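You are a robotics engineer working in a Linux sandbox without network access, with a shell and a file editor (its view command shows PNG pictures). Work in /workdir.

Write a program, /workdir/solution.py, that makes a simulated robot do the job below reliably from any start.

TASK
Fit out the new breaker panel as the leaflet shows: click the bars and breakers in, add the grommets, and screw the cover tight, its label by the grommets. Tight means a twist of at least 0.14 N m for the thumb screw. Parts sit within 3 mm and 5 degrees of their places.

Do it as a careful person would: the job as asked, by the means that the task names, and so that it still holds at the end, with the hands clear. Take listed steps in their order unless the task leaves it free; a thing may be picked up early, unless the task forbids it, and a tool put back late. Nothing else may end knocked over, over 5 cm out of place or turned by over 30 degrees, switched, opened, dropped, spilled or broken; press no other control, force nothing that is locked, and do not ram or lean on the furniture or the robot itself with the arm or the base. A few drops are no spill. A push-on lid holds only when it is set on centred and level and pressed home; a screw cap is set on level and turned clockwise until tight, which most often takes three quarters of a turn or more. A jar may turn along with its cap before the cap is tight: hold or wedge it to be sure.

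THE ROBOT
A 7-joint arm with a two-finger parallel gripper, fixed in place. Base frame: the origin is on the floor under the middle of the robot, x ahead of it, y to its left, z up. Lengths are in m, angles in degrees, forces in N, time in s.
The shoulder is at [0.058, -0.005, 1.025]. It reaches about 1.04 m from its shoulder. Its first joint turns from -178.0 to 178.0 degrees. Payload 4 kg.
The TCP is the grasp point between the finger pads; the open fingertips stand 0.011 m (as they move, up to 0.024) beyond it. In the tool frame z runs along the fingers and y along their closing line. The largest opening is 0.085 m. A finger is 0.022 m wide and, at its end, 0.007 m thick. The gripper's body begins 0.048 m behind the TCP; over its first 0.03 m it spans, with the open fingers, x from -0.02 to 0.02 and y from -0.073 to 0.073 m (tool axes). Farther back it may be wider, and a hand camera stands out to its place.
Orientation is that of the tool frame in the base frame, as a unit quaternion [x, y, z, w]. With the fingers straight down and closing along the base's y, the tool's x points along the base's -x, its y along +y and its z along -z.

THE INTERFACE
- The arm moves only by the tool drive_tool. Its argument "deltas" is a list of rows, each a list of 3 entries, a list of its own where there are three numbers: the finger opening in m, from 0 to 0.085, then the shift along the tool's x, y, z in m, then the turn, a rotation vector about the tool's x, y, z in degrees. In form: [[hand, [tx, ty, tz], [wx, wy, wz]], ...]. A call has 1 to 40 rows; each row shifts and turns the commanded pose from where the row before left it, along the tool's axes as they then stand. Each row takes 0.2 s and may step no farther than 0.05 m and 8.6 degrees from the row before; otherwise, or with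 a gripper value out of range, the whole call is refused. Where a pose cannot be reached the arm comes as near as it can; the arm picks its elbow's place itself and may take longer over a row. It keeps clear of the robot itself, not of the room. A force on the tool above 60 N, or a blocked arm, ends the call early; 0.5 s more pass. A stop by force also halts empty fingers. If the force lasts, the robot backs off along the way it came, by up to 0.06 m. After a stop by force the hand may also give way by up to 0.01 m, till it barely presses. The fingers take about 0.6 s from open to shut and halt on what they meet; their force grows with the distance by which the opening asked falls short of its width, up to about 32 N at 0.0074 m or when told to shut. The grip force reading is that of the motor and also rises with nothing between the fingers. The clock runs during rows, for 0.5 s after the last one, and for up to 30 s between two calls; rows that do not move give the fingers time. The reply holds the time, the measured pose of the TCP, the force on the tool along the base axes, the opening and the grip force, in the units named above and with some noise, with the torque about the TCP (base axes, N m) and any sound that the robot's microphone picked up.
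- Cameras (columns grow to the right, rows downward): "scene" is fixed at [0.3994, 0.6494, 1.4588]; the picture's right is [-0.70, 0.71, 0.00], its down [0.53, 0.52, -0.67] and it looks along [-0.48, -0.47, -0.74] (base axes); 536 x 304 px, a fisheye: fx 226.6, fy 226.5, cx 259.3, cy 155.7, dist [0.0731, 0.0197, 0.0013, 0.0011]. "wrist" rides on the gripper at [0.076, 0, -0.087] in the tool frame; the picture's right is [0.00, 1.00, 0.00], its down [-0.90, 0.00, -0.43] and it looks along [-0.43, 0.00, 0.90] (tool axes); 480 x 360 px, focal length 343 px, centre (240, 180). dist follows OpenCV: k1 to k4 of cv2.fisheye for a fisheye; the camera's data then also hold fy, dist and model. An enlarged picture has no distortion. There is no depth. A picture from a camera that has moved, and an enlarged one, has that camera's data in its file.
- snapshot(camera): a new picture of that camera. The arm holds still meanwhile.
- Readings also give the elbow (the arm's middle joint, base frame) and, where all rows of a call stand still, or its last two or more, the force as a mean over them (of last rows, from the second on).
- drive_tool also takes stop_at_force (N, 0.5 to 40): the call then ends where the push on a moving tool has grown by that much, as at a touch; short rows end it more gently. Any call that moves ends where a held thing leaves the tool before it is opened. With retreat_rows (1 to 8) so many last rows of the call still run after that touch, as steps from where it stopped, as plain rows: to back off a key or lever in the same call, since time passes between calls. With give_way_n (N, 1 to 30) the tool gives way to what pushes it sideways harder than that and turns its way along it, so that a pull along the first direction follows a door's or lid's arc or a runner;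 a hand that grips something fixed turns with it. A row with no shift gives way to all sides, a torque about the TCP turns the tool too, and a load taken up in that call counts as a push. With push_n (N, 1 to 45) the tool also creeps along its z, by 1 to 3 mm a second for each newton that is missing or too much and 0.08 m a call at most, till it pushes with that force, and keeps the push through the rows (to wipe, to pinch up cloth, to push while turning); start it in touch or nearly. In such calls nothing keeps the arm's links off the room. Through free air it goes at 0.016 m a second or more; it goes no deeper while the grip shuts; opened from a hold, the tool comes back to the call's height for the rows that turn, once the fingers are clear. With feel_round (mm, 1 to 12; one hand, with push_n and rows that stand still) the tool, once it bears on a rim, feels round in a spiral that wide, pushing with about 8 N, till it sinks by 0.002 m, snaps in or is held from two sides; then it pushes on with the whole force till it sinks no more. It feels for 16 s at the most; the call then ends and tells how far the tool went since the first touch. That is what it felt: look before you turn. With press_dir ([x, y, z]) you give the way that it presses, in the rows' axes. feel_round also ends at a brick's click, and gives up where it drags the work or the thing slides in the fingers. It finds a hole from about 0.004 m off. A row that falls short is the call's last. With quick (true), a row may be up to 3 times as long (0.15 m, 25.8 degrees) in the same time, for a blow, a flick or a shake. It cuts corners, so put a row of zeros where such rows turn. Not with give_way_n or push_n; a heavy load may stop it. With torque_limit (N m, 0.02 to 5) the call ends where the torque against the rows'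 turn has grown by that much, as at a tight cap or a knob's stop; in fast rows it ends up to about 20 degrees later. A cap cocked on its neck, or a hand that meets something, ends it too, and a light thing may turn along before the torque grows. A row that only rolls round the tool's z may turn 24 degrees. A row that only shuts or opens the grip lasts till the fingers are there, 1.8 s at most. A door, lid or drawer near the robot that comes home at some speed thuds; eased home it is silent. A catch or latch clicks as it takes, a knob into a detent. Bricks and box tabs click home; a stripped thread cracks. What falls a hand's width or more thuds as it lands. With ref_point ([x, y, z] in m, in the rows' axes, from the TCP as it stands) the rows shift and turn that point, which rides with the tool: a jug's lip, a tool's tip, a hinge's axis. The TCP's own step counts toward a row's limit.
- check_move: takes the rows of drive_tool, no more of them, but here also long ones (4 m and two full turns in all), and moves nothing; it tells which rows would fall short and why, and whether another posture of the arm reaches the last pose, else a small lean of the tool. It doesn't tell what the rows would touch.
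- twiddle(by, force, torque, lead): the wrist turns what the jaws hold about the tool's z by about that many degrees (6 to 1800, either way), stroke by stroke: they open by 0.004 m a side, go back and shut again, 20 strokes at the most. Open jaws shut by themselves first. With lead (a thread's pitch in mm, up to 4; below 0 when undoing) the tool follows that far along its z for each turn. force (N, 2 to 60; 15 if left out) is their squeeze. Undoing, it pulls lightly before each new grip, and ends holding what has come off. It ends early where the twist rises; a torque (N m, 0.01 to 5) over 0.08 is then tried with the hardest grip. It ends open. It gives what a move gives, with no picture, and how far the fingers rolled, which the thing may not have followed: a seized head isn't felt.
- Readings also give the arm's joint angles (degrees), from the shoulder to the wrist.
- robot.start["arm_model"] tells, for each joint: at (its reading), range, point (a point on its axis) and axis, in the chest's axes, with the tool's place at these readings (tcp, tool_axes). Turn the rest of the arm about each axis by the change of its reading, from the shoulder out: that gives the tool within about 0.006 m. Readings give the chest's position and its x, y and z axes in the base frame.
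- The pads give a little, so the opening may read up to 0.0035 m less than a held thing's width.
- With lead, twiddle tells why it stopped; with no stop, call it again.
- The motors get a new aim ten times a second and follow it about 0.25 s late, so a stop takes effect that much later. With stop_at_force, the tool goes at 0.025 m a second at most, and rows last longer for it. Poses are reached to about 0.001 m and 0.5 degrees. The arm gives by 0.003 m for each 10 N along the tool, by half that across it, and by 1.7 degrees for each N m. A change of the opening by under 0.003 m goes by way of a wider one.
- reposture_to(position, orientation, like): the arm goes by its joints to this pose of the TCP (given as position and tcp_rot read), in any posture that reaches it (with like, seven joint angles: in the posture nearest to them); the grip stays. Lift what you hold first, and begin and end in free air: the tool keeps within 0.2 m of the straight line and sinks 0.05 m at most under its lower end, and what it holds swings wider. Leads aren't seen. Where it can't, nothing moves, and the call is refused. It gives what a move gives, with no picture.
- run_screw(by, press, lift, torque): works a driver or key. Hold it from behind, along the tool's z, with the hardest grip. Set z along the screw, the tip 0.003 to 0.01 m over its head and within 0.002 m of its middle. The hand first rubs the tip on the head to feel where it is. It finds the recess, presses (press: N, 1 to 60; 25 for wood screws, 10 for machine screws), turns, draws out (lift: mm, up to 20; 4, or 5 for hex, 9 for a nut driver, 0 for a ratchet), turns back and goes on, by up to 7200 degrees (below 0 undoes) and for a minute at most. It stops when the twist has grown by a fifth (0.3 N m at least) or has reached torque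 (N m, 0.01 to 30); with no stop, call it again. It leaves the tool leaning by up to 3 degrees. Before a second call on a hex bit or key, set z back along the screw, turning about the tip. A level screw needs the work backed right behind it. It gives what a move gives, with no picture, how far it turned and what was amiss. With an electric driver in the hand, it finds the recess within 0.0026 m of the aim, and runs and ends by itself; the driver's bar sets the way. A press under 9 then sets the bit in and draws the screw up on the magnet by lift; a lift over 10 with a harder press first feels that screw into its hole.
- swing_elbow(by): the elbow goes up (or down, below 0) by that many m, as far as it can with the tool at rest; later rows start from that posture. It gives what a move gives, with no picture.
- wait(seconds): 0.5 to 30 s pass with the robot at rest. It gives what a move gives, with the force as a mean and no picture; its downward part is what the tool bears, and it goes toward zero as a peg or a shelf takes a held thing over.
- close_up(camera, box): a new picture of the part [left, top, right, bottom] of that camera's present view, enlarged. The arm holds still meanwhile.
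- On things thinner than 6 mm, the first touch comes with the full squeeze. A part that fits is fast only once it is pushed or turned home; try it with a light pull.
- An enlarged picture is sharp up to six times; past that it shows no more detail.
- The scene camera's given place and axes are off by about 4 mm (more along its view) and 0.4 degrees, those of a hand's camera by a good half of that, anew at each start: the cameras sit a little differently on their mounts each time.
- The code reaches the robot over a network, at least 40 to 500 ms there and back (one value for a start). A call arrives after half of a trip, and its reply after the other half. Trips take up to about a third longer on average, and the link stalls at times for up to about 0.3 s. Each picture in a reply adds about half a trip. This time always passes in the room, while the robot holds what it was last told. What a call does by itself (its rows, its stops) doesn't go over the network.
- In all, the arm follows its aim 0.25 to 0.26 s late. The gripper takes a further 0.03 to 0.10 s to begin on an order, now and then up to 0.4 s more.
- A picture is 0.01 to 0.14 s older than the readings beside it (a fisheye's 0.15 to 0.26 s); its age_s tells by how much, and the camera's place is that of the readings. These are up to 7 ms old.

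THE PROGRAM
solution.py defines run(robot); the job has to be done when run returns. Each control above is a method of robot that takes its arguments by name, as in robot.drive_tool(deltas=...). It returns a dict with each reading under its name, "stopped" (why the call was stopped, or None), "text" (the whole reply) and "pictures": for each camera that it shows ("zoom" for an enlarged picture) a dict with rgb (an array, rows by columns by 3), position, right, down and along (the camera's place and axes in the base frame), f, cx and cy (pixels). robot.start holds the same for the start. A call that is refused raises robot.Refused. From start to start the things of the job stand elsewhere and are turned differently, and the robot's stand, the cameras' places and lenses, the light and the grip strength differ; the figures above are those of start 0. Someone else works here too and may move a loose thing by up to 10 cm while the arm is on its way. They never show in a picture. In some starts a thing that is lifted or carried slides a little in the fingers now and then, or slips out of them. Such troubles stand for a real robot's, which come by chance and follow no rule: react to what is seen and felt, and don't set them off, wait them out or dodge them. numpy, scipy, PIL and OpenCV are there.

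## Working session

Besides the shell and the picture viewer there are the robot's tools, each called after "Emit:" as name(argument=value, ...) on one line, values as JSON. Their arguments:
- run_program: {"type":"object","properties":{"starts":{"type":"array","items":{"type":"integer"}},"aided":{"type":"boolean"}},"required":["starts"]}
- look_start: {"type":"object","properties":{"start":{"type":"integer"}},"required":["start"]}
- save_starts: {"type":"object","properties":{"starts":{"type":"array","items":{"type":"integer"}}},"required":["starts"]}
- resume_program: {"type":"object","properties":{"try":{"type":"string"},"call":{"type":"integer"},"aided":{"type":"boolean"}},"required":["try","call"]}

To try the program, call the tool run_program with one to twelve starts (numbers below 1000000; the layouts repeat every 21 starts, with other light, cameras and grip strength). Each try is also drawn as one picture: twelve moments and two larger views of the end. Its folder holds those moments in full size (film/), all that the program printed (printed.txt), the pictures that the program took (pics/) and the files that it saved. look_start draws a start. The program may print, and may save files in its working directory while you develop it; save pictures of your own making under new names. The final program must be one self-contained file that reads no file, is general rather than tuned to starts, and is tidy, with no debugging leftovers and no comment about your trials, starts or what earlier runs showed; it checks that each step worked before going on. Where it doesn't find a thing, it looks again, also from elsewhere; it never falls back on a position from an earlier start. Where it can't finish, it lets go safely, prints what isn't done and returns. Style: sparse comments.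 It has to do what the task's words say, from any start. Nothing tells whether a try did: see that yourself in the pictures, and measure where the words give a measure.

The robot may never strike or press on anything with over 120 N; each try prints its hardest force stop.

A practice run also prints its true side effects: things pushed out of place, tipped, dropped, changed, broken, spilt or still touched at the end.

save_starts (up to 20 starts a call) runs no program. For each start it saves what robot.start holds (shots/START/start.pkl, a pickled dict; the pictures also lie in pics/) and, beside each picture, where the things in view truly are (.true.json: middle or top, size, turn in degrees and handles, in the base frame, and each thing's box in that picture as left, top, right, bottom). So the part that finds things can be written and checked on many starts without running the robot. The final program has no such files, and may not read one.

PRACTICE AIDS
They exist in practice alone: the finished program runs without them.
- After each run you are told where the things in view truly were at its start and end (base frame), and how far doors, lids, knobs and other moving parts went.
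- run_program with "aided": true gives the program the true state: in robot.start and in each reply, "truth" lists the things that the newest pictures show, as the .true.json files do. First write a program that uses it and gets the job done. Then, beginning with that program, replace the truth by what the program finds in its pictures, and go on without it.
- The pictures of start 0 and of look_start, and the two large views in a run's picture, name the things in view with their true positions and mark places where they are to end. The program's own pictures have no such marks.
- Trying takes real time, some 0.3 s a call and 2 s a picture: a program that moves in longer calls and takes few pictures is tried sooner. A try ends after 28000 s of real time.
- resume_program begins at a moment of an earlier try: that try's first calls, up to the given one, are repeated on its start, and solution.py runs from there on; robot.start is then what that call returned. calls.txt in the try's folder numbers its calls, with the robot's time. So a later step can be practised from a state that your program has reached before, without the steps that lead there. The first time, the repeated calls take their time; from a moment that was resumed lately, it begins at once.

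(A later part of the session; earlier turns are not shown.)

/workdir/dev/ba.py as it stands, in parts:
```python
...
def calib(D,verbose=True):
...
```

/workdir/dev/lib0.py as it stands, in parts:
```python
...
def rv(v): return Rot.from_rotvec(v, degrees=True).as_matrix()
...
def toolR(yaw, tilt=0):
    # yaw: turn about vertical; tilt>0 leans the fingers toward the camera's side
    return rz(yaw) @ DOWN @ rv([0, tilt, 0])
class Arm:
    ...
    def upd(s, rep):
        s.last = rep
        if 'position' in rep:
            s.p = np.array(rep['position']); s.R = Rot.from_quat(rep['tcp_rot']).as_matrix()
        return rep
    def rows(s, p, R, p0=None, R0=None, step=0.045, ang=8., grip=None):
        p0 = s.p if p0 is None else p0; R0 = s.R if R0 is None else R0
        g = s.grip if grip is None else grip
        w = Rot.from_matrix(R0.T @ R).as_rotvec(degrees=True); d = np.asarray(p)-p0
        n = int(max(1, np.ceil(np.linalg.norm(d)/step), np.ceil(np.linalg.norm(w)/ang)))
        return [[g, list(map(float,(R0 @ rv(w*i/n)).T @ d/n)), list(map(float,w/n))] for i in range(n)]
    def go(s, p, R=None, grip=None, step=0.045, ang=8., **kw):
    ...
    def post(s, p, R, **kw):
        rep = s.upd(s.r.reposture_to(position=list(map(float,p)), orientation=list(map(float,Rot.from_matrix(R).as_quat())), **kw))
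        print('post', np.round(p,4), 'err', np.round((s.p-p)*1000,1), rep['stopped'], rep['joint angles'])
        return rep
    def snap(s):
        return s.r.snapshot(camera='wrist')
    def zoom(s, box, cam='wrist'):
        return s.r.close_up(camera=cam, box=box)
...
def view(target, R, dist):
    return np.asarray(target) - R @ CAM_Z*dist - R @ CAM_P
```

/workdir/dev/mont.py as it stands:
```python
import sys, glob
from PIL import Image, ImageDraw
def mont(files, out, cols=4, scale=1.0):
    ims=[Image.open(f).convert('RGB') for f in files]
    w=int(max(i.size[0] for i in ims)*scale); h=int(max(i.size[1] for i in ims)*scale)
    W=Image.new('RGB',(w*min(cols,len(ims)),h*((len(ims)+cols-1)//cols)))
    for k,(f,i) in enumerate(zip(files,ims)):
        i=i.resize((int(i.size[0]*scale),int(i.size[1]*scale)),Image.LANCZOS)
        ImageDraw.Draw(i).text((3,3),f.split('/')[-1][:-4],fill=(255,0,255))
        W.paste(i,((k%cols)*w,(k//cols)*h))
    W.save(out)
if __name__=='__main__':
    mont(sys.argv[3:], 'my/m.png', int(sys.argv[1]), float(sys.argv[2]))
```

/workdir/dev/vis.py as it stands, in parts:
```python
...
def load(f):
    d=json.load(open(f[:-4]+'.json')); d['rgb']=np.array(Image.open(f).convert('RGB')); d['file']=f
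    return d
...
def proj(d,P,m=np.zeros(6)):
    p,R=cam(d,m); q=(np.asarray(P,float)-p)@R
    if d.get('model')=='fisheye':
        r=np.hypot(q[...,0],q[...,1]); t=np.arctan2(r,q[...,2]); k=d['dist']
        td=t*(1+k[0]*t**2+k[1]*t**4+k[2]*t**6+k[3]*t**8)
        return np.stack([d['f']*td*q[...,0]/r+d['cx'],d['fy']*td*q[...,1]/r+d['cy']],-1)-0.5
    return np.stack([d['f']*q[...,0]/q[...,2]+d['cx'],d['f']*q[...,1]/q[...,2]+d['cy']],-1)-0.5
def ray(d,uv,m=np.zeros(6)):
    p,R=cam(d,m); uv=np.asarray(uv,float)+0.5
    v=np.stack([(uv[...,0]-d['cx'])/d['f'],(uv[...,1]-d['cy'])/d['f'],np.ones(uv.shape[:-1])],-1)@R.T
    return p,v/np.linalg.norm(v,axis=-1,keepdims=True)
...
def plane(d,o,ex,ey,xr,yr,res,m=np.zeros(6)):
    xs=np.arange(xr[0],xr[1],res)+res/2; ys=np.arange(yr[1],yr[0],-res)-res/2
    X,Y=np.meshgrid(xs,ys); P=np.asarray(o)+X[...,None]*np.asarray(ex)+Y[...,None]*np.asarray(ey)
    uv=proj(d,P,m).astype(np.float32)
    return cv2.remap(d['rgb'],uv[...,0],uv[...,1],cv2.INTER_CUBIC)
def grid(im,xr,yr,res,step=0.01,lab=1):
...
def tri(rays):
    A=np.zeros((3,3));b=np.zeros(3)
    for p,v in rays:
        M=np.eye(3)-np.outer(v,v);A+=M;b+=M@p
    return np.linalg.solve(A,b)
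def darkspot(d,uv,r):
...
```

```bash
cd /workdir; cat > dev/c2.py <<'EOF'
import sys; sys.path.insert(0,'dev')
from vis import *
fs=sorted(glob.glob('runs/004_start2/pics/*_wrist.png'))
D=[load(f) for f in fs]; m=np.load('runs/004_start2_m.npy')
H=np.array([[0.4559, -0.5018, 0.803], [0.4543, -0.1985, 0.803], [0.6238, -0.1975, 0.803], [0.625, -0.5008, 0.803]])
T=[]
for j in range(4):
  for it in range(3):
    obs=[]
    for d in D:
        uv=proj(d,H[j],m); r=0.0028*d['f']/np.linalg.norm(H[j]-d['position'])
        q=darkspot(d,uv,r*(1.5 if it==0 else 1))
        if q is not None: obs.append((d,q))
    r=least_squares(lambda x:np.concatenate([proj(d,x,m)-q for d,q in obs]),H[j],loss='cauchy',f_scale=0.3,x_scale=0.001);H[j]=r.x
  print(H[j],[(d['file'][-13:-10],np.round(proj(d,H[j],m)-q,2).tolist()) for d,q in obs])
  T.append(np.hstack([plane(d,H[j],[1,0,0],[0,1,0],(-.015,.015),(-.015,.015),0.0003,m) for d in D]))
Image.fromarray(np.vstack(T)).save('my/m.png')
print([np.linalg.norm(H[i]-H[j]) for i in range(4) for j in range(i)])
np.save('my/H2.npy',H)
EOF
python3 dev/c2.py
```

```text
[ 0.45732425 -0.4968764   0.8067303 ] [('003', [0.74, 0.3]), ('005', [-0.14, 0.03]), ('010', [-0.07, -0.58]), ('013', [-0.32, -0.3]), ('026', [-0.06, 0.24]), ('028', [0.31, -0.08]), ('030', [0.24, -0.33])]
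[ 0.45798215 -0.20273296  0.80630475] [('000', [-0.19, 0.15]), ('003', [0.59, 0.16]), ('005', [-0.01, -0.28]), ('010', [-0.04, -0.02]), ('013', [-0.03, -0.03]), ('028', [0.18, 0.19]), ('030', [0.04, -0.27])]
[ 0.62228362 -0.20303761  0.80628226] [('000', [-0.03, 0.08]), ('008', [0.03, -0.13]), ('010', [-0.26, -0.09]), ('016', [0.16, 0.08]), ('019', [0.08, -0.08]), ('026', [-0.11, 0.07]), ('028', [-0.15, 0.14]), ('030', [3.17, -2.15])]
[ 0.62141586 -0.49716563  0.80702758] [('003', [2.29, -0.12]), ('005', [0.12, 0.04]), ('008', [-0.14, -0.11]), ('010', [-0.08, -0.33]), ('016', [0.3, 0.28]), ('019', [0.09, 0.13]), ('026', [-0.05, 0.24]), ('028', [-0.24, 0.02]), ('030', [-0.08, -0.56])]
[np.float64(0.29414448879413463), np.float64(0.3369763062954791), np.float64(0.16430176340519326), np.float64(0.1640921355901784), np.float64(0.336751690125666), np.float64(0.294130242636708)]
```

View /workdir/my/m.png

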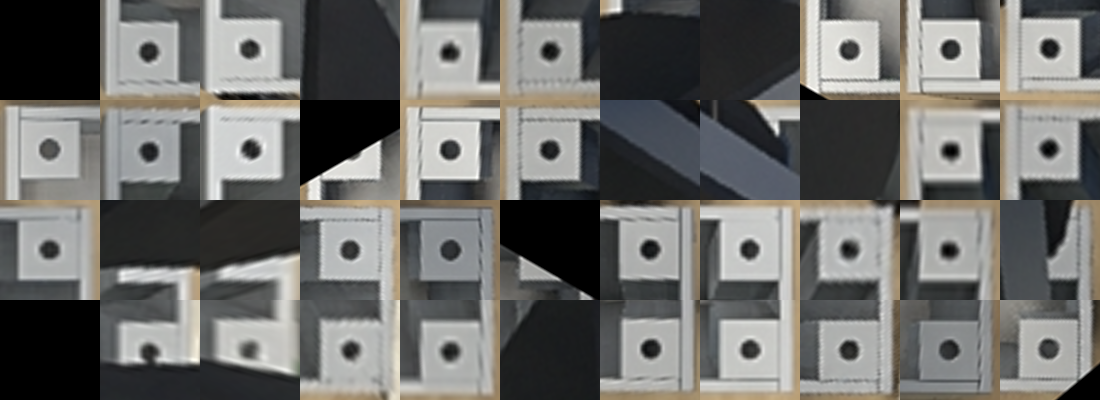

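```bash
cd /workdir; cat > dev/c3.py <<'EOF'
import sys; sys.path.insert(0,'dev')
from vis import *
T=[]
for s in range(20):
    d=load(f'shots/{s}/pics/000_scene.png'); res=0.004; xr=(-1.05,0.75); yr=(0.1,1.3)
    im=plane(d,[0,0,0.80],[0,-1,0],[1,0,0],(-0.75,1.05),yr,res)
    c=(int(0.75/res),int((1.3-0.058)/res))
    cv2.circle(im,c,int(0.728/res),(255,255,0),1); cv2.circle(im,c,int(0.9/res),(255,0,0),1)
    cv2.putText(im,str(s),(5,20),0,0.7,(255,255,0),2); T.append(im)
Image.fromarray(np.vstack([np.hstack(T[i*4:i*4+4]) for i in range(5)])).save('my/m.png')
EOF
python3 dev/c3.py
```

```text
(no output)
```

View /workdir/my/m.png

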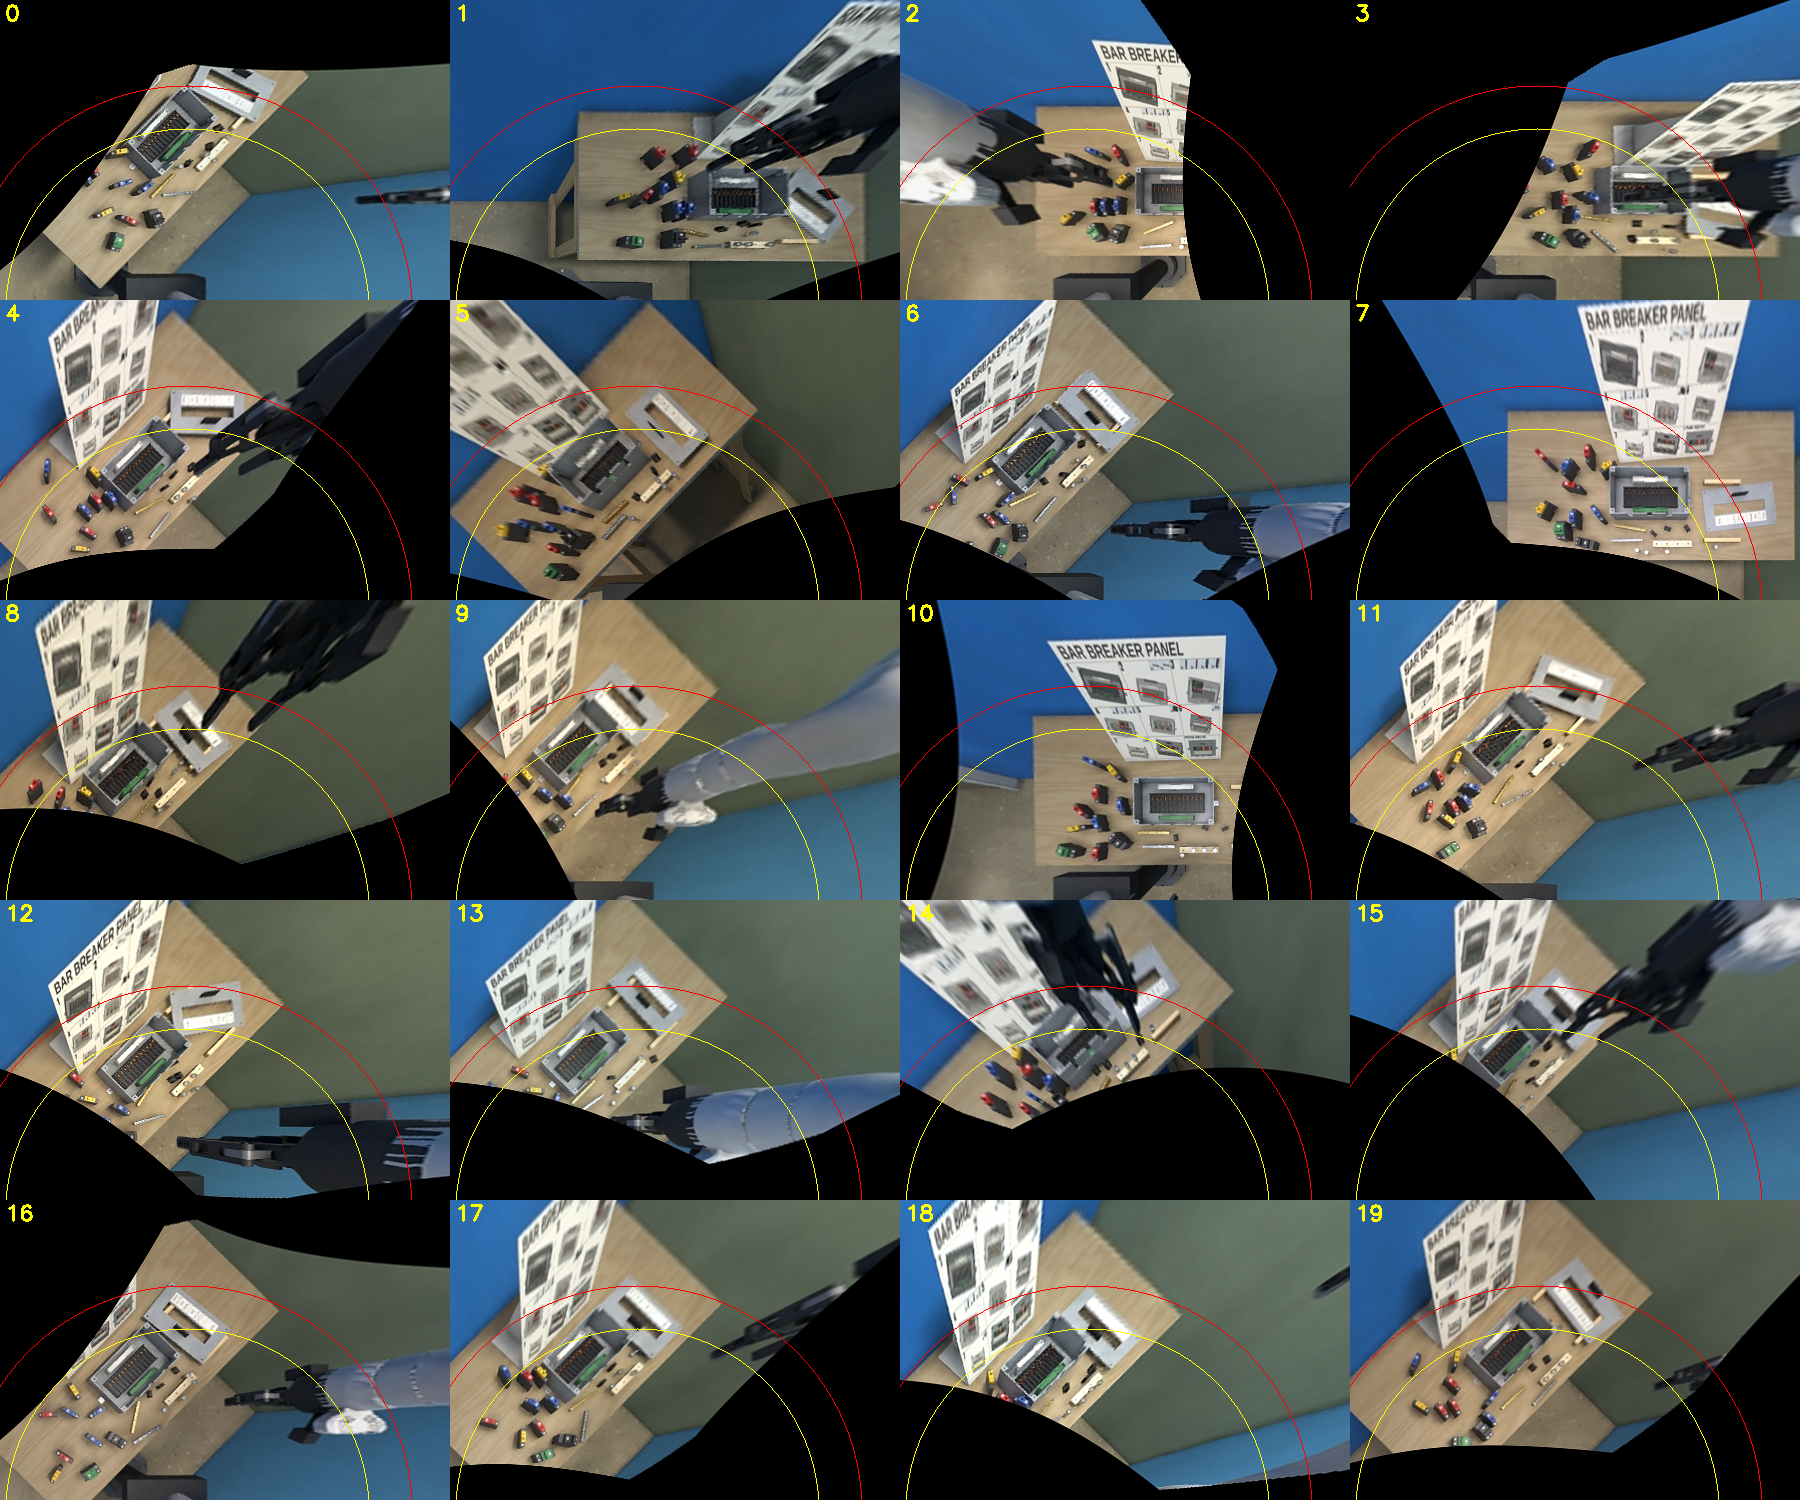

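```bash
cd /workdir; cat > dev/e2.py <<'EOF'
def run(robot):
    a = Arm(robot); log=[]
    def settle(): a.upd(robot.wait(seconds=0.5))
    def px(P):
        c=robot.start['pictures']['scene']; q=np.array([c['right'],c['down'],c['along']])@(P-c['position'])
        r=np.hypot(q[0],q[1]); t=np.arctan2(r,q[2]); t*=1+0.0731*t*t
        return np.array([c['cx'],c['cy']])+c['f']*t*q[:2]/r
    c=robot.start['pictures']['scene']
    p=np.array([0.40,-0.12,0.93])
    for yaw,tilt,g in ((0,0,0.085),(0,0,0.0),(90,0,0.0),(90,0,0.02),(90,0,0.045),(90,0,0.085),(45,0,0.085),(135,0,0.085),(180,0,0.085)):
        R=toolR(yaw,tilt)
        if yaw==0 and g>0: a.post(p,R,like=[-20,20,0,90,0,70,-160])
        a.go(p,R,grip=g); a.upd(robot.drive_tool(deltas=[[g,[0,0,0],[0,0,0]]]*3))
        u=px(p+[0,0,0.07]); z=a.zoom([u[0]-65,u[1]-65,u[0]+65,u[1]+65],'scene'); w=a.snap()
        log.append((dict(a.last),z['pictures']['zoom'],w['pictures']['wrist']))
    pickle.dump(log,open('hand.pkl','wb'))
    def look(c,R,dist,boxes):
        try: a.post(view(c,R,dist),R)
        except robot.Refused as e: print(e); return
        settle(); a.snap()
        for b in boxes: a.zoom(b)
    Z=[[160,120,320,240]]
    c=np.array([0.54,-0.35,0.76])
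    look(c+[0.03,0,0],toolR(180,25),0.32,[[90,40,250,160],[230,40,390,160],[160,120,320,240]])
    look(c+[0.0,-0.0,0],toolR(180,-5),0.32,[[160,100,320,220],[160,180,320,300]])
    look([0.445,-0.35,0.79],toolR(0,-30),0.27,Z+[[80,120,240,240]])
    look([0.412,-0.477,0.752],toolR(0,-30),0.25,[[200,150,280,210]])
    look([0.412,-0.477,0.752],toolR(0,25),0.25,[[200,150,280,210]])
    look([0.412,-0.477,0.752],toolR(-90,-20),0.25,[[200,150,280,210]])
    look([0.33,-0.45,0.752],toolR(-90,-20),0.3,Z)
    look([0.33,-0.45,0.752],toolR(-20,-25),0.3,Z)
    look([0.47,-0.75,0.76],toolR(120,25),0.45,Z)
    look([0.42,-0.75,0.76],toolR(-60,-20),0.42,Z)
    look([0.431,0.098,0.775],toolR(44,-35),0.27,Z)
    look([0.431,0.098,0.775],toolR(44,25),0.27,Z)
    look([0.431,0.098,0.775],toolR(134,-25),0.27,Z)
    look([0.72,-0.35,0.9],toolR(0,-20),0.5,[[100,60,380,300]])
EOF
cat dev/lib0.py dev/e2.py > solution.py
```

```text
(no output)
```

Emit:
run_program(starts=[2], aided=true)

```text
start 2: the program ran to its end; ended at 105 s after 91 calls; force stops 0; side effects: none; picture: runs/005_start2/film.png
truly, at the start (base frame, m): cable grommet middle [0.393, -0.396, 0.752], turned 22.0 degrees; cable grommet middle [0.412, -0.477, 0.752], turned -86.0 degrees; cable grommet middle [0.52, -0.553, 0.752], turned -23.0 degrees; panel cover middle [0.469, -0.753, 0.762], turned 96.0 degrees; neutral bar middle [0.31, -0.25, 0.748], turned -86.0 degrees; ground bar middle [0.391, -0.261, 0.748], turned 112.0 degrees; main breaker middle [0.366, -0.102, 0.775], turned -112.0 degrees; double breaker middle [0.372, -0.015, 0.775], turned 124.0 degrees; breaker middle [0.701, -0.105, 0.775], turned -65.0 degrees; breaker middle [0.485, -0.107, 0.775], turned -96.0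 degrees; breaker middle [0.431, 0.098, 0.775], turned 44.0 degrees; breaker middle [0.477, -0.013, 0.775], turned -88.0 degrees; breaker middle [0.614, -0.02, 0.775], turned -92.0 degrees; breaker middle [0.706, -0.006, 0.775], turned -18.0 degrees; breaker middle [0.589, -0.128, 0.775], turned 43.0 degrees; breaker middle [0.481, -0.054, 0.775], turned -89.0 degrees
truly, at the end (base frame, m): cable grommet middle [0.393, -0.396, 0.752], turned 22.0 degrees; cable grommet middle [0.412, -0.477, 0.752], turned -86.0 degrees; cable grommet middle [0.52, -0.553, 0.752], turned -23.0 degrees; panel cover middle [0.469, -0.753, 0.762], turned 96.0 degrees; neutral bar middle [0.31, -0.25, 0.748], turned -86.0 degrees; ground bar middle [0.391, -0.261, 0.748], turned 112.0 degrees; main breaker middle [0.366, -0.102, 0.775], turned -112.0 degrees; double breaker middle [0.372, -0.015, 0.775], turned 124.0 degrees; breaker middle [0.701, -0.105, 0.775], turned -65.0 degrees; breaker middle [0.485, -0.107, 0.775], turned -96.0 degrees; breaker middle [0.431, 0.098, 0.775], turned 44.0 degrees; breaker middle [0.477, -0.013, 0.775], turned -88.0 degrees; breaker middle [0.614, -0.02, 0.775], turned -92.0 degrees; breaker middle [0.706, -0.006, 0.775], turned -18.0 degrees; breaker middle [0.589, -0.128, 0.775], turned 43.0 degrees; breaker middle [0.481, -0.054, 0.775], turned -89.0 degrees
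post [ 0.4  -0.12  0.93] err [0.  0.6 0.1] None [-4.5, 15.5, 18.8, 112.6, -6.2, 53.0, -153.6]
go [ 0.4  -0.12  0.93] err [-0.1  0.2 -0.1] 0.16 None [-4.5, 15.5, 18.8, 112.6, -6.2, 53.0, -153.5] [-0.2, 0.4, 0.0]
go [ 0.4  -0.12  0.93] err [ 0.3 -0.7  0.7] 0.5 None [-4.3, 15.2, 18.9, 112.9, -6.0, 52.5, -153.8] [0.0, 0.4, -0.2]
go [ 0.4  -0.12  0.93] err [-1.3  0.  -2.2] 0.41 None [-17.4, 15.4, 3.0, 112.5, -1.0, 52.3, -68.9] [0.2, 0.0, -0.7]
go [ 0.4  -0.12  0.93] err [ 0.6 -0.9 -0.6] 0.2 None [-17.4, 15.4, 3.0, 112.0, -1.1, 52.7, -68.9] [-0.9, 0.2, 0.3]
go [ 0.4  -0.12  0.93] err [0.5 0.  0.7] 0.2 None [-17.2, 15.3, 3.0, 112.0, -1.1, 52.9, -69.1] [0.0, -0.1, -0.4]
go [ 0.4  -0.12  0.93] err [ 0.5 -0.1  0.7] 0.42 None [-17.2, 15.3, 3.1, 112.0, -1.1, 52.9, -69.6] [0.3, -0.3, 0.0]
go [ 0.4  -0.12  0.93] err [-1.   0.2 -0.3] 0.27 None [-9.5, 15.1, 12.3, 112.7, -3.7, 52.5, -111.4] [0.0, -0.5, 0.1]
go [ 0.4  -0.12  0.93] err [ 0.8  0.1 -0.5] 0.14 None [-24.4, 15.7, -5.9, 111.8, 1.9, 52.7, -27.4] [-0.2, 0.5, 0.2]
go [ 0.4  -0.12  0.93] err [-0.4  0.3  0.3] 0.43 None [-31.1, 15.9, -14.2, 111.9, 4.7, 52.5, 14.9] [0.0, 0.0, 0.2]
post [ 0.5405 -0.35    0.969 ] err [-0.3  0.   0.1] None [-61.2, 33.2, -26.2, 84.8, -2.9, 45.8, 42.6]
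post [ 0.6189 -0.35    0.9558] err [ 0.2 -0.3 -0.1] None [-31.4, 61.5, -1.7, 21.4, 3.9, 101.1, 31.0]
post [ 0.3319 -0.35    0.9057] err [-0.5  0.2 -0.4] None [-66.1, 23.0, 7.7, 116.6, -50.2, 43.2, -68.7]
post [ 0.3154 -0.477   0.8564] err [-0.1 -0.1  0. ] None [-77.9, 39.5, 0.6, 96.2, -43.1, 46.4, -70.8]
post [ 0.4421 -0.477   0.891 ] err [ 0.3  0.3 -0.2] None [-39.3, 67.0, 18.9, 26.8, 1.2, 104.3, -130.4]
post [ 0.412  -0.4     0.8716] err [-0.5  0.2  0.1] None [-62.6, 38.1, -34.8, 99.4, 53.1, 48.1, 89.0]
post [ 0.33   -0.3373  0.9066] err [-0.3  0.2  0.6] None [-55.8, 20.3, -19.3, 116.2, 37.8, 37.8, 99.6]
post [ 0.2119 -0.407   0.8962] err [-0.4  0.   0.2] None [-61.6, 23.7, 31.6, 118.2, -53.7, 46.0, -69.7]
it found no way there; nothing moved
post [ 0.3209 -0.5783  0.9988] err [-0.3  0.  -0.3] None [-34.4, 44.4, 66.3, 75.1, -52.7, 69.3, -140.1]
it found no way there; nothing moved
post [0.4525 0.1188 0.934 ] err [-0.   0.3 -0.6] None [46.5, 41.2, 41.6, 82.2, -11.5, 86.2, -141.1]
post [0.5023 0.0242 0.9001] err [ 0.2 -0.1 -0.4] None [-28.6, 46.6, -39.4, 80.7, 8.7, 77.3, -54.3]
post [ 0.4648 -0.35    1.1949] err [ 0.3 -0.2  0.5] None [-40.0, 21.6, 17.3, 56.0, -22.7, 91.3, -127.5]
```

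```bash
cd /workdir; ls runs/005*; ls runs/005*/pics/*.png | wc -l
```

```text
calls.txt
film
film.png
hand.pkl
pics
printed.txt
solution.py
48
```

```bash
cd /workdir; ls runs/005_start2/pics/*.png | xargs -n1 basename | tr '\n' ' '; python3 dev/mont.py 4 0.9 $(ls runs/005_start2/pics/*_zoom.png | tail -n +10)
```

```text
000_scene.png 000_wrist.png 004_zoom.png 005_wrist.png 009_zoom.png 010_wrist.png 014_zoom.png 015_wrist.png 018_zoom.png 019_wrist.png 022_zoom.png 024_wrist.png 027_zoom.png 028_wrist.png 032_zoom.png 033_wrist.png 036_zoom.png 037_wrist.png 041_zoom.png 042_wrist.png 045_wrist.png 046_zoom.png 047_zoom.png 049_zoom.png 052_wrist.png 053_zoom.png 054_zoom.png 059_wrist.png 060_zoom.png 061_zoom.png 064_wrist.png 065_zoom.png 069_wrist.png 070_zoom.png 074_wrist.png 075_zoom.png 078_wrist.png 079_zoom.png 083_wrist.png 084_zoom.png 089_wrist.png 090_zoom.png 095_wrist.png 096_zoom.png 100_wrist.png 101_zoom.png 105_wrist.png 106_zoom.png 
```

View /workdir/my/m.png

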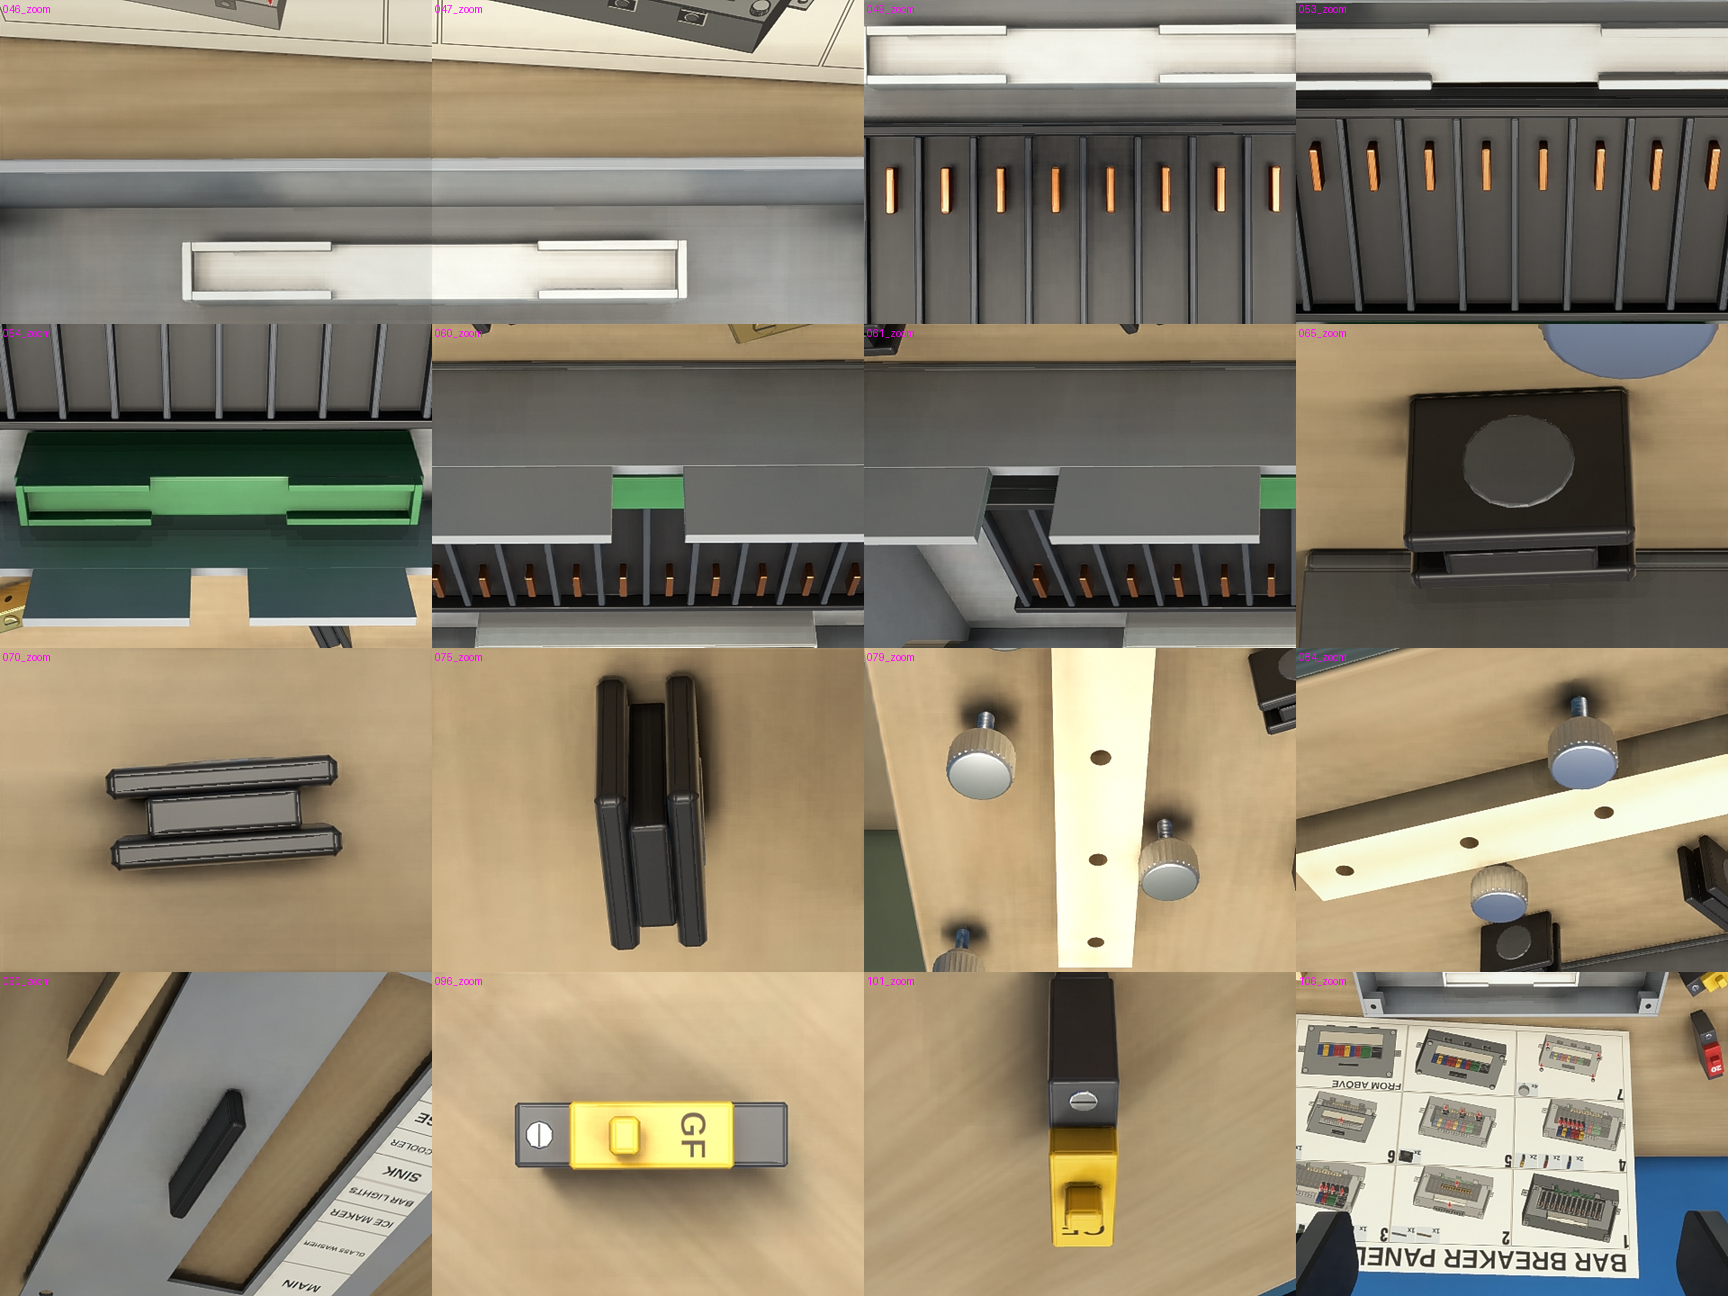

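```bash
cd /workdir; python3 - <<'EOF'
import sys; sys.path.insert(0,'dev')
from vis import *
import ba
D=[load(f) for f in sorted(glob.glob('runs/005_start2/pics/*_wrist.png'))]
m=ba.calib(D); np.save('runs/005_start2_m.npy',m); print()
L=lambda n: load(glob.glob(f'runs/005_start2/pics/{n:03d}_*.png')[0])
O=np.array([0.5398,-0.35,0.74]); B=np.array([[0,-1,0],[1,0,0],[0,0,1.]]).T
def T(name,*a,O=O,B=B):
    R=[]
    for n,u,v in a: R.append(ray(L(n),[(u%432)/0.9,(v%324)/0.9],m))
    P=tri(R); print(name,np.round((P-O)@B*1000,1), np.round([np.linalg.norm(np.cross(P-p,v))*1000 for p,v in R],1))
T('white gap wall top near outer',(49,1006,83),(53,1431,89))
T('white gap wall top near inner',(49,1006,75),(53,1431,80))
T('white floor far edge',(49,1006,29),(53,1429,25))
T('stab top far',(49,1055,169),(53,1486,149))
T('stab top near',(49,1055,212),(53,1486,190))
T('divider far',(49,1083,137),(53,1515,119))
T('rail far top',(49,1083,124),(53,1515,106))
T('notch top left',(54,191,626),(60,684,542))
T('notch top right',(54,248,626),(60,611,542))
T('notch bottom left outer',(54,191,569),(60,683,465))
EOF
python3 - <<'EOF'
import sys; sys.path.insert(0,'/workdir/dev')
import os; os.chdir('/workdir')
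from vis import *
import pickle
log=pickle.load(open('runs/005_start2/hand.pkl','rb'))
T=[]
for r,z,w in log:
    p=np.array(r['position']); R=Rot.from_quat(r['tcp_rot']).as_matrix(); print(r['gripper_width'],end=' ')
    v=p-z['position']
    ex=R[:,0] if abs(v@R[:,1])>abs(v@R[:,0]) else R[:,1]
    xr=(-.11,.11); yr=(-.04,.26); res=0.0006
    im=grid(plane(z,p,ex,-R[:,2],xr,yr,res),xr,yr,res,0.02); T.append(im)
Image.fromarray(np.vstack([np.hstack([T[i] for i in (0,1,8)]),np.hstack([T[i] for i in (2,4,5)])])).save('my/m.png')
print(z['position'])
EOF
```

```text
836 [-1.84 -1.25  0.57 -0.73  2.91  3.37] 0.2533371875306424 [0.13 0.24 0.35 0.55 0.53 0.5 ]
000_wrist.png 187 0.18 0.025; 005_wrist.png 51 0.39 0.026; 010_wrist.png 67 0.25 0.027; 015_wrist.png 85 0.17 0.034; 019_wrist.png 92 0.2 0.045; 024_wrist.png 92 0.25 0.024; 028_wrist.png 123 0.34 0.047; 033_wrist.png 206 0.23 0.049; 037_wrist.png 189 0.24 0.03; 042_wrist.png 90 0.25 0.045; 045_wrist.png 46 0.27 0.043; 052_wrist.png 12 0.42 0.023; 059_wrist.png 67 0.26 0.052; 064_wrist.png 67 0.29 0.03; 069_wrist.png 5 0.15 0.036; 074_wrist.png 26 0.33 0.029; 078_wrist.png 44 0.43 0.046; 083_wrist.png 52 0.48 0.033; 089_wrist.png 28 0.77 0.031; 095_wrist.png 35 0.35 0.042; 100_wrist.png 5 0.86 0.051; 105_wrist.png 103 0.23 0.046; 
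white gap wall top near outer [-25.1  55.7  37.8] [0.2 0.2]
white gap wall top near inner [-25.1  58.3  37.2] [0.1 0.1]
white floor far edge [-25.3  73.8  33.1] [0.1 0.1]
stab top far [-9.7 27.2 20.5] [0.1 0.1]
stab top near [-9.8 12.5 21.7] [0.1 0.1]
divider far [-0.  38.2 20.9] [0.1 0.1]
rail far top [ 0.  42.6 20.8] [0.1 0.1]
notch top left [-10.5 -93.6  68. ] [0. 0.]
notch top right [  9.8 -93.8  68. ] [0.3 0.3]
notch bottom left outer [-11.  -93.2  41. ] [0. 0.]
0.0852 0.0002 0.0002 0.0202 0.0448 0.0849 0.0849 0.0849 0.0849 [ 0.3999 -0.499   1.2989]
```

View /workdir/my/m.png

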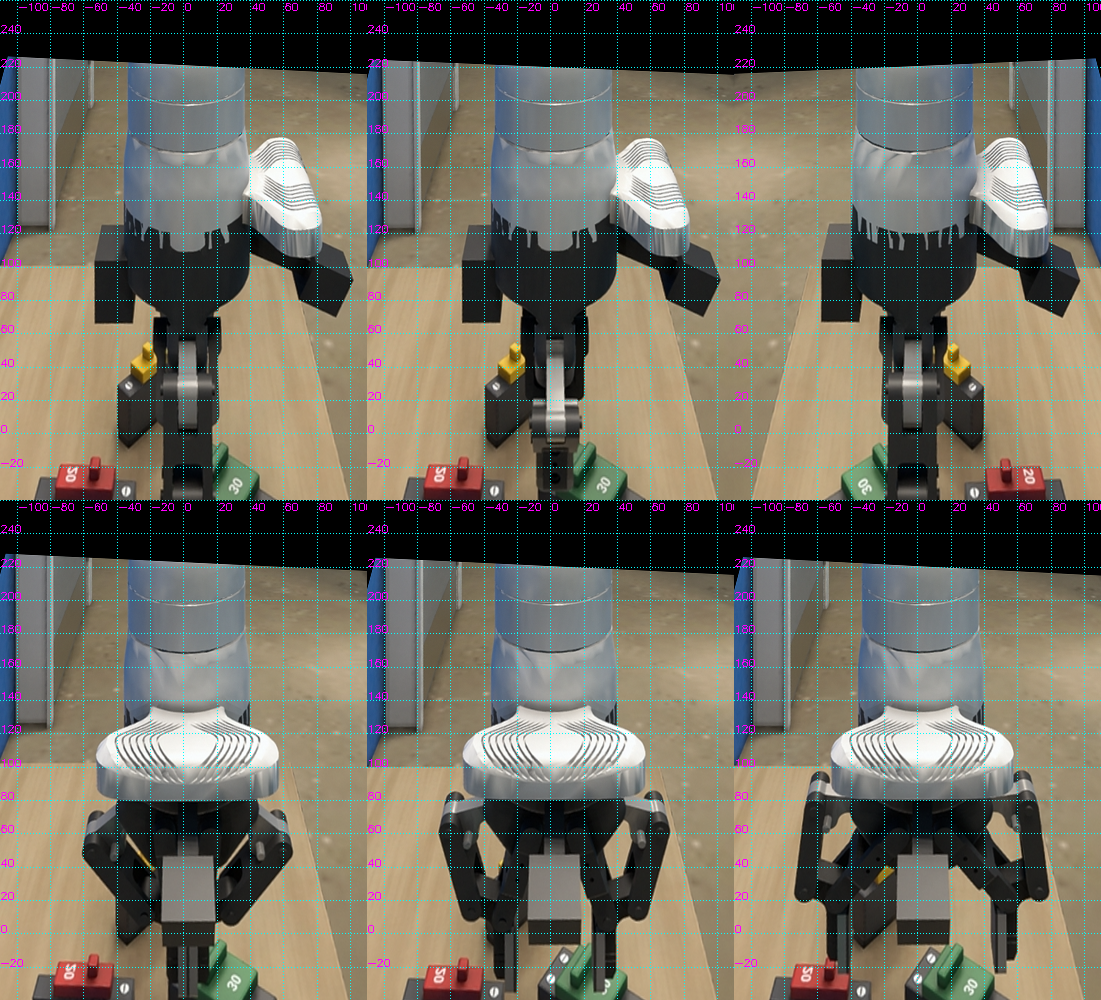

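```bash
cd /workdir; cat > dev/t1.py <<'EOF'
import sys; sys.path.insert(0,'dev')
from vis import *
m=np.load('runs/005_start2_m.npy')
L=lambda n: load(glob.glob(f'runs/005_start2/pics/{n:03d}_*.png')[0])
rz=lambda d: Rot.from_euler('z',d,degrees=True).as_matrix()
def T(name,*a,O,B):
    R=[]
    for n,u,v in a: R.append(ray(L(n),[(u%432)/0.9,(v%324)/0.9],m))
    P=tri(R); print(name,np.round((P-O)@B*1000,1), np.round([np.linalg.norm(np.cross(P-p,v))*1000 for p,v in R],1))
k=dict(O=np.array([0.431,0.098,0.74]),B=rz(44))
T('terminal screw',(96,539,1135),(101,1083,1101),**k)
T('shoulder corner',(96,516,1104),(101,1118,1080),**k)
T('nose corner near',(96,571,1103),(101,1118,1153),**k)
T('nose corner far',(96,733,1103),(101,1112,1246),**k)
T('toggle top',(96,624,1135),(101,1083,1214),**k)
k=dict(O=np.array([0.5398,-0.35,0.74]),B=rz(-90))
T('screw top',(79,1169,881),(84,1499,907),**k)
T('screw top',(79,980,775),(84,1583,768),**k)
T('screw tip',(79,988,712),(84,1578,697),**k)
T('strip hole',(79,1100,758),(84,1604,812),**k)
ims=[]
for n,o,ex,ey,xr,yr,res in ((96,[0.431,0.098,0.80],rz(44)[:,1],-rz(44)[:,0],(-.045,.045),(-.02,.02),0.00015),(70,[0.412,-0.477,0.764],rz(-86)[:,0],rz(-86)[:,1],(-.0225,.0225),(-.01,.01),0.000075)):
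    ims.append(grid(plane(L(n),o,ex,ey,xr,yr,res,m),xr,yr,res,0.005))
a=np.hstack([i[:266,:600] for i in ims])
xr=(-.15,.15);yr=(-.11,.11);res=0.0005
b=[grid(plane(L(n),[0.5398,-0.35,0.74+z],[0,-1,0],[1,0,0],xr,yr,res,m),xr,yr,res,0.01,2)[:440,:600] for n,z in((45,0.021),(45,0.038))]
xr=(-.15,.15);yr=(0,.09);res=0.00025
c=grid(plane(L(59),[0.5398-0.095,-0.35,0.74],[0,-1,0],[0,0,1],xr,yr,res,m),xr,yr,res,0.01,2)[:,:1200]
Image.fromarray(np.vstack([a,np.hstack(b),c])).save('my/m.png')
EOF
python3 dev/t1.py
```

```text
terminal screw [ -0.1 -31.   49.1] [0. 0.]
shoulder corner [ -8.8 -37.4  47.9] [0. 0.]
nose corner near [ -8.8 -21.3  58.5] [0.1 0.1]
nose corner far [-8.4 21.7 59.1] [0.1 0.1]
toggle top [ 0.  -7.1 67.5] [0.2 0.2]
screw top [ 115.7 -182.2   28.3] [0.1 0.1]
screw top [  68.8 -239.9   28.1] [0.2 0.2]
screw tip [  69.  -239.6   -0.7] [0. 0.]
strip hole [  71.8 -205.2   17. ] [0.2 0.2]
```

View /workdir/my/m.png

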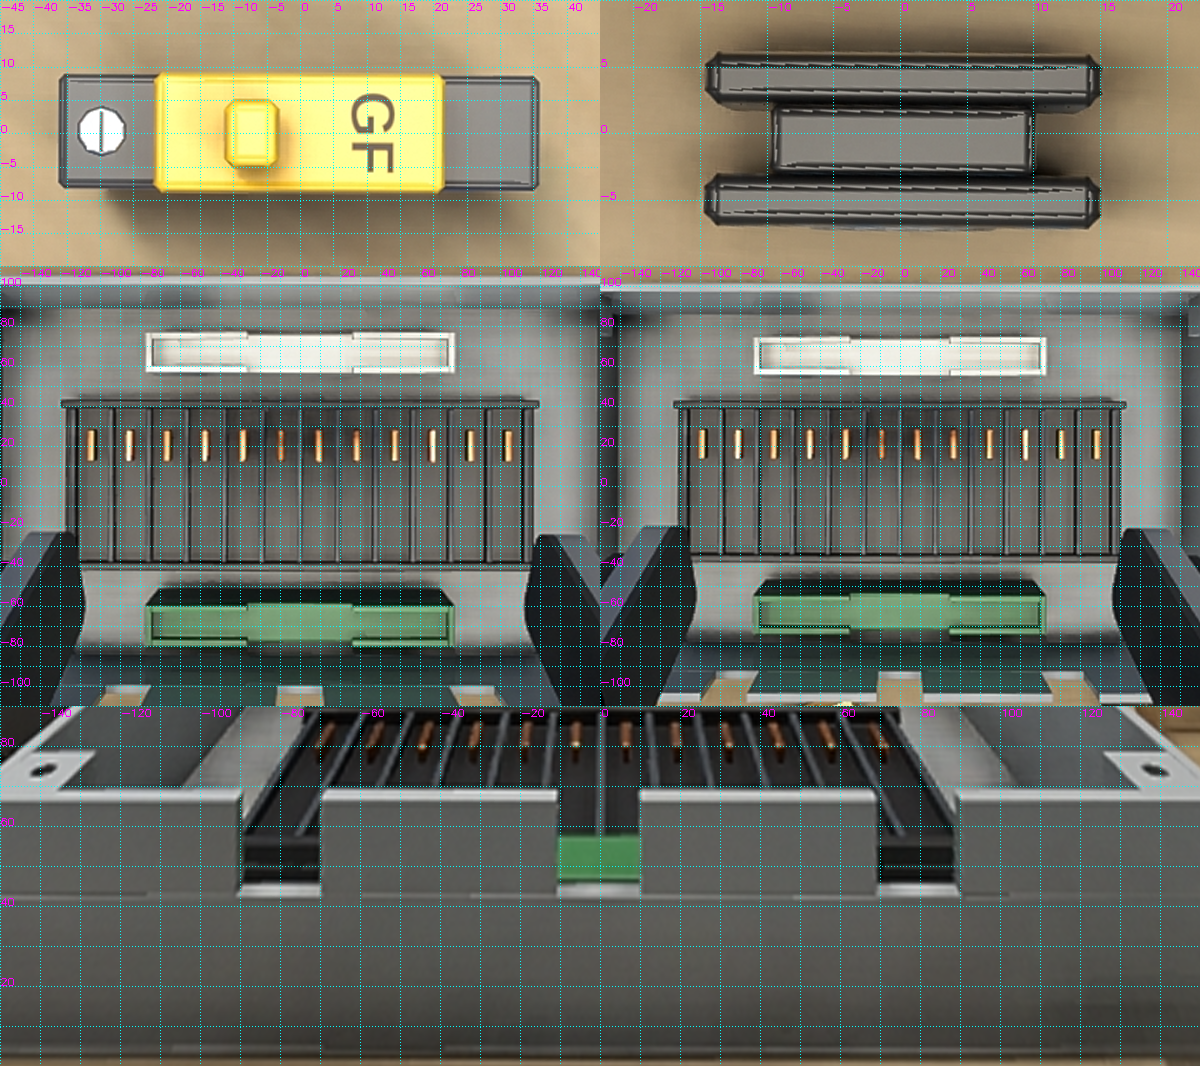

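```bash
cd /workdir; cat > dev/e3.py <<'EOF'
def run(robot):
    a = Arm(robot)
    Z=[0,0,0]
    def rd(r,tag=''):
        a.upd(r); print(tag, r['t'], np.round((a.p-p)*1000,1), np.round(Rot.from_matrix(a.R@R.T).as_rotvec(degrees=True),2), r['wrist_force'], r['gripper_width'], r['grip_force'], r['stopped'])
    p=np.array([0.40,-0.12,0.95]); R=toolR(0)
    a.post(p,R,like=[-20,20,0,90,0,70,-160])
    for i in range(2): rd(robot.wait(seconds=0.5),'wait')
    for i in range(3): rd(robot.drive_tool(deltas=[[0.085,Z,Z]]),'zero')
    for i in range(6): rd(robot.drive_tool(deltas=a.rows(p,R)),'corr')
    for i in range(4): rd(robot.drive_tool(deltas=[[0.085,[0,0,0.001],Z]]),'1mm')
    for i in range(3): rd(robot.drive_tool(deltas=[[0.085,[0,0,0.001],Z]],stop_at_force=5),'1mm f')
    for i in range(3): rd(robot.drive_tool(deltas=[[0.085,[0,0,0.01],Z]]*2),'20mm')
    rd(robot.wait(seconds=0.5),'wait')
    p=np.array([0.33,0.12,0.80]); a.go(p+[0,0,0.15],R)
    p=np.array([0.33,0.16,0.74])
    for g in (0.085,0.06,0.044,0.02,0.0):
        a.go(p+[0,0,0.035],R,grip=g); robot.wait(seconds=0.5)
        rd(robot.drive_tool(deltas=[[g,[0,0,0.002],Z]]*20,stop_at_force=3),'touch %g'%g)
        rd(robot.wait(seconds=0.5),'wait')
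    for i in range(4): rd(robot.drive_tool(deltas=[[0,[0,0,0.002],Z]]),'push')
    for i in range(2): rd(robot.drive_tool(deltas=[[0,Z,Z]]),'zero')
    a.go(p+[0,0,0.3],R)
    c=robot.start['pictures']['scene']
    def px(P):
        q=np.array([c['right'],c['down'],c['along']])@(P-c['position'])
        r=np.hypot(q[0],q[1]); t=np.arctan2(r,q[2]); t*=1+0.0731*t*t
        return np.array([c['cx'],c['cy']])+c['f']*t*q[:2]/r
    p=np.array([0.40,-0.05,0.93]); log=[]
    for yaw,g in ((0,0.085),(0,0.0),(90,0.0),(90,0.044),(90,0.085)):
        R=rv([-43,0,0])@toolR(0)@rz(-yaw)
        a.go(p,R,grip=g); a.upd(robot.drive_tool(deltas=[[g,Z,Z]]*3))
        u=px(p-R[:,2]*0.07); z=a.zoom([u[0]-55,u[1]-55,u[0]+55,u[1]+55],'scene')
        log.append((dict(a.last),z['pictures']['zoom']))
    pickle.dump(log,open('hand.pkl','wb'))
EOF
cat dev/lib0.py dev/e3.py > solution.py
```

```text
(no output)
```

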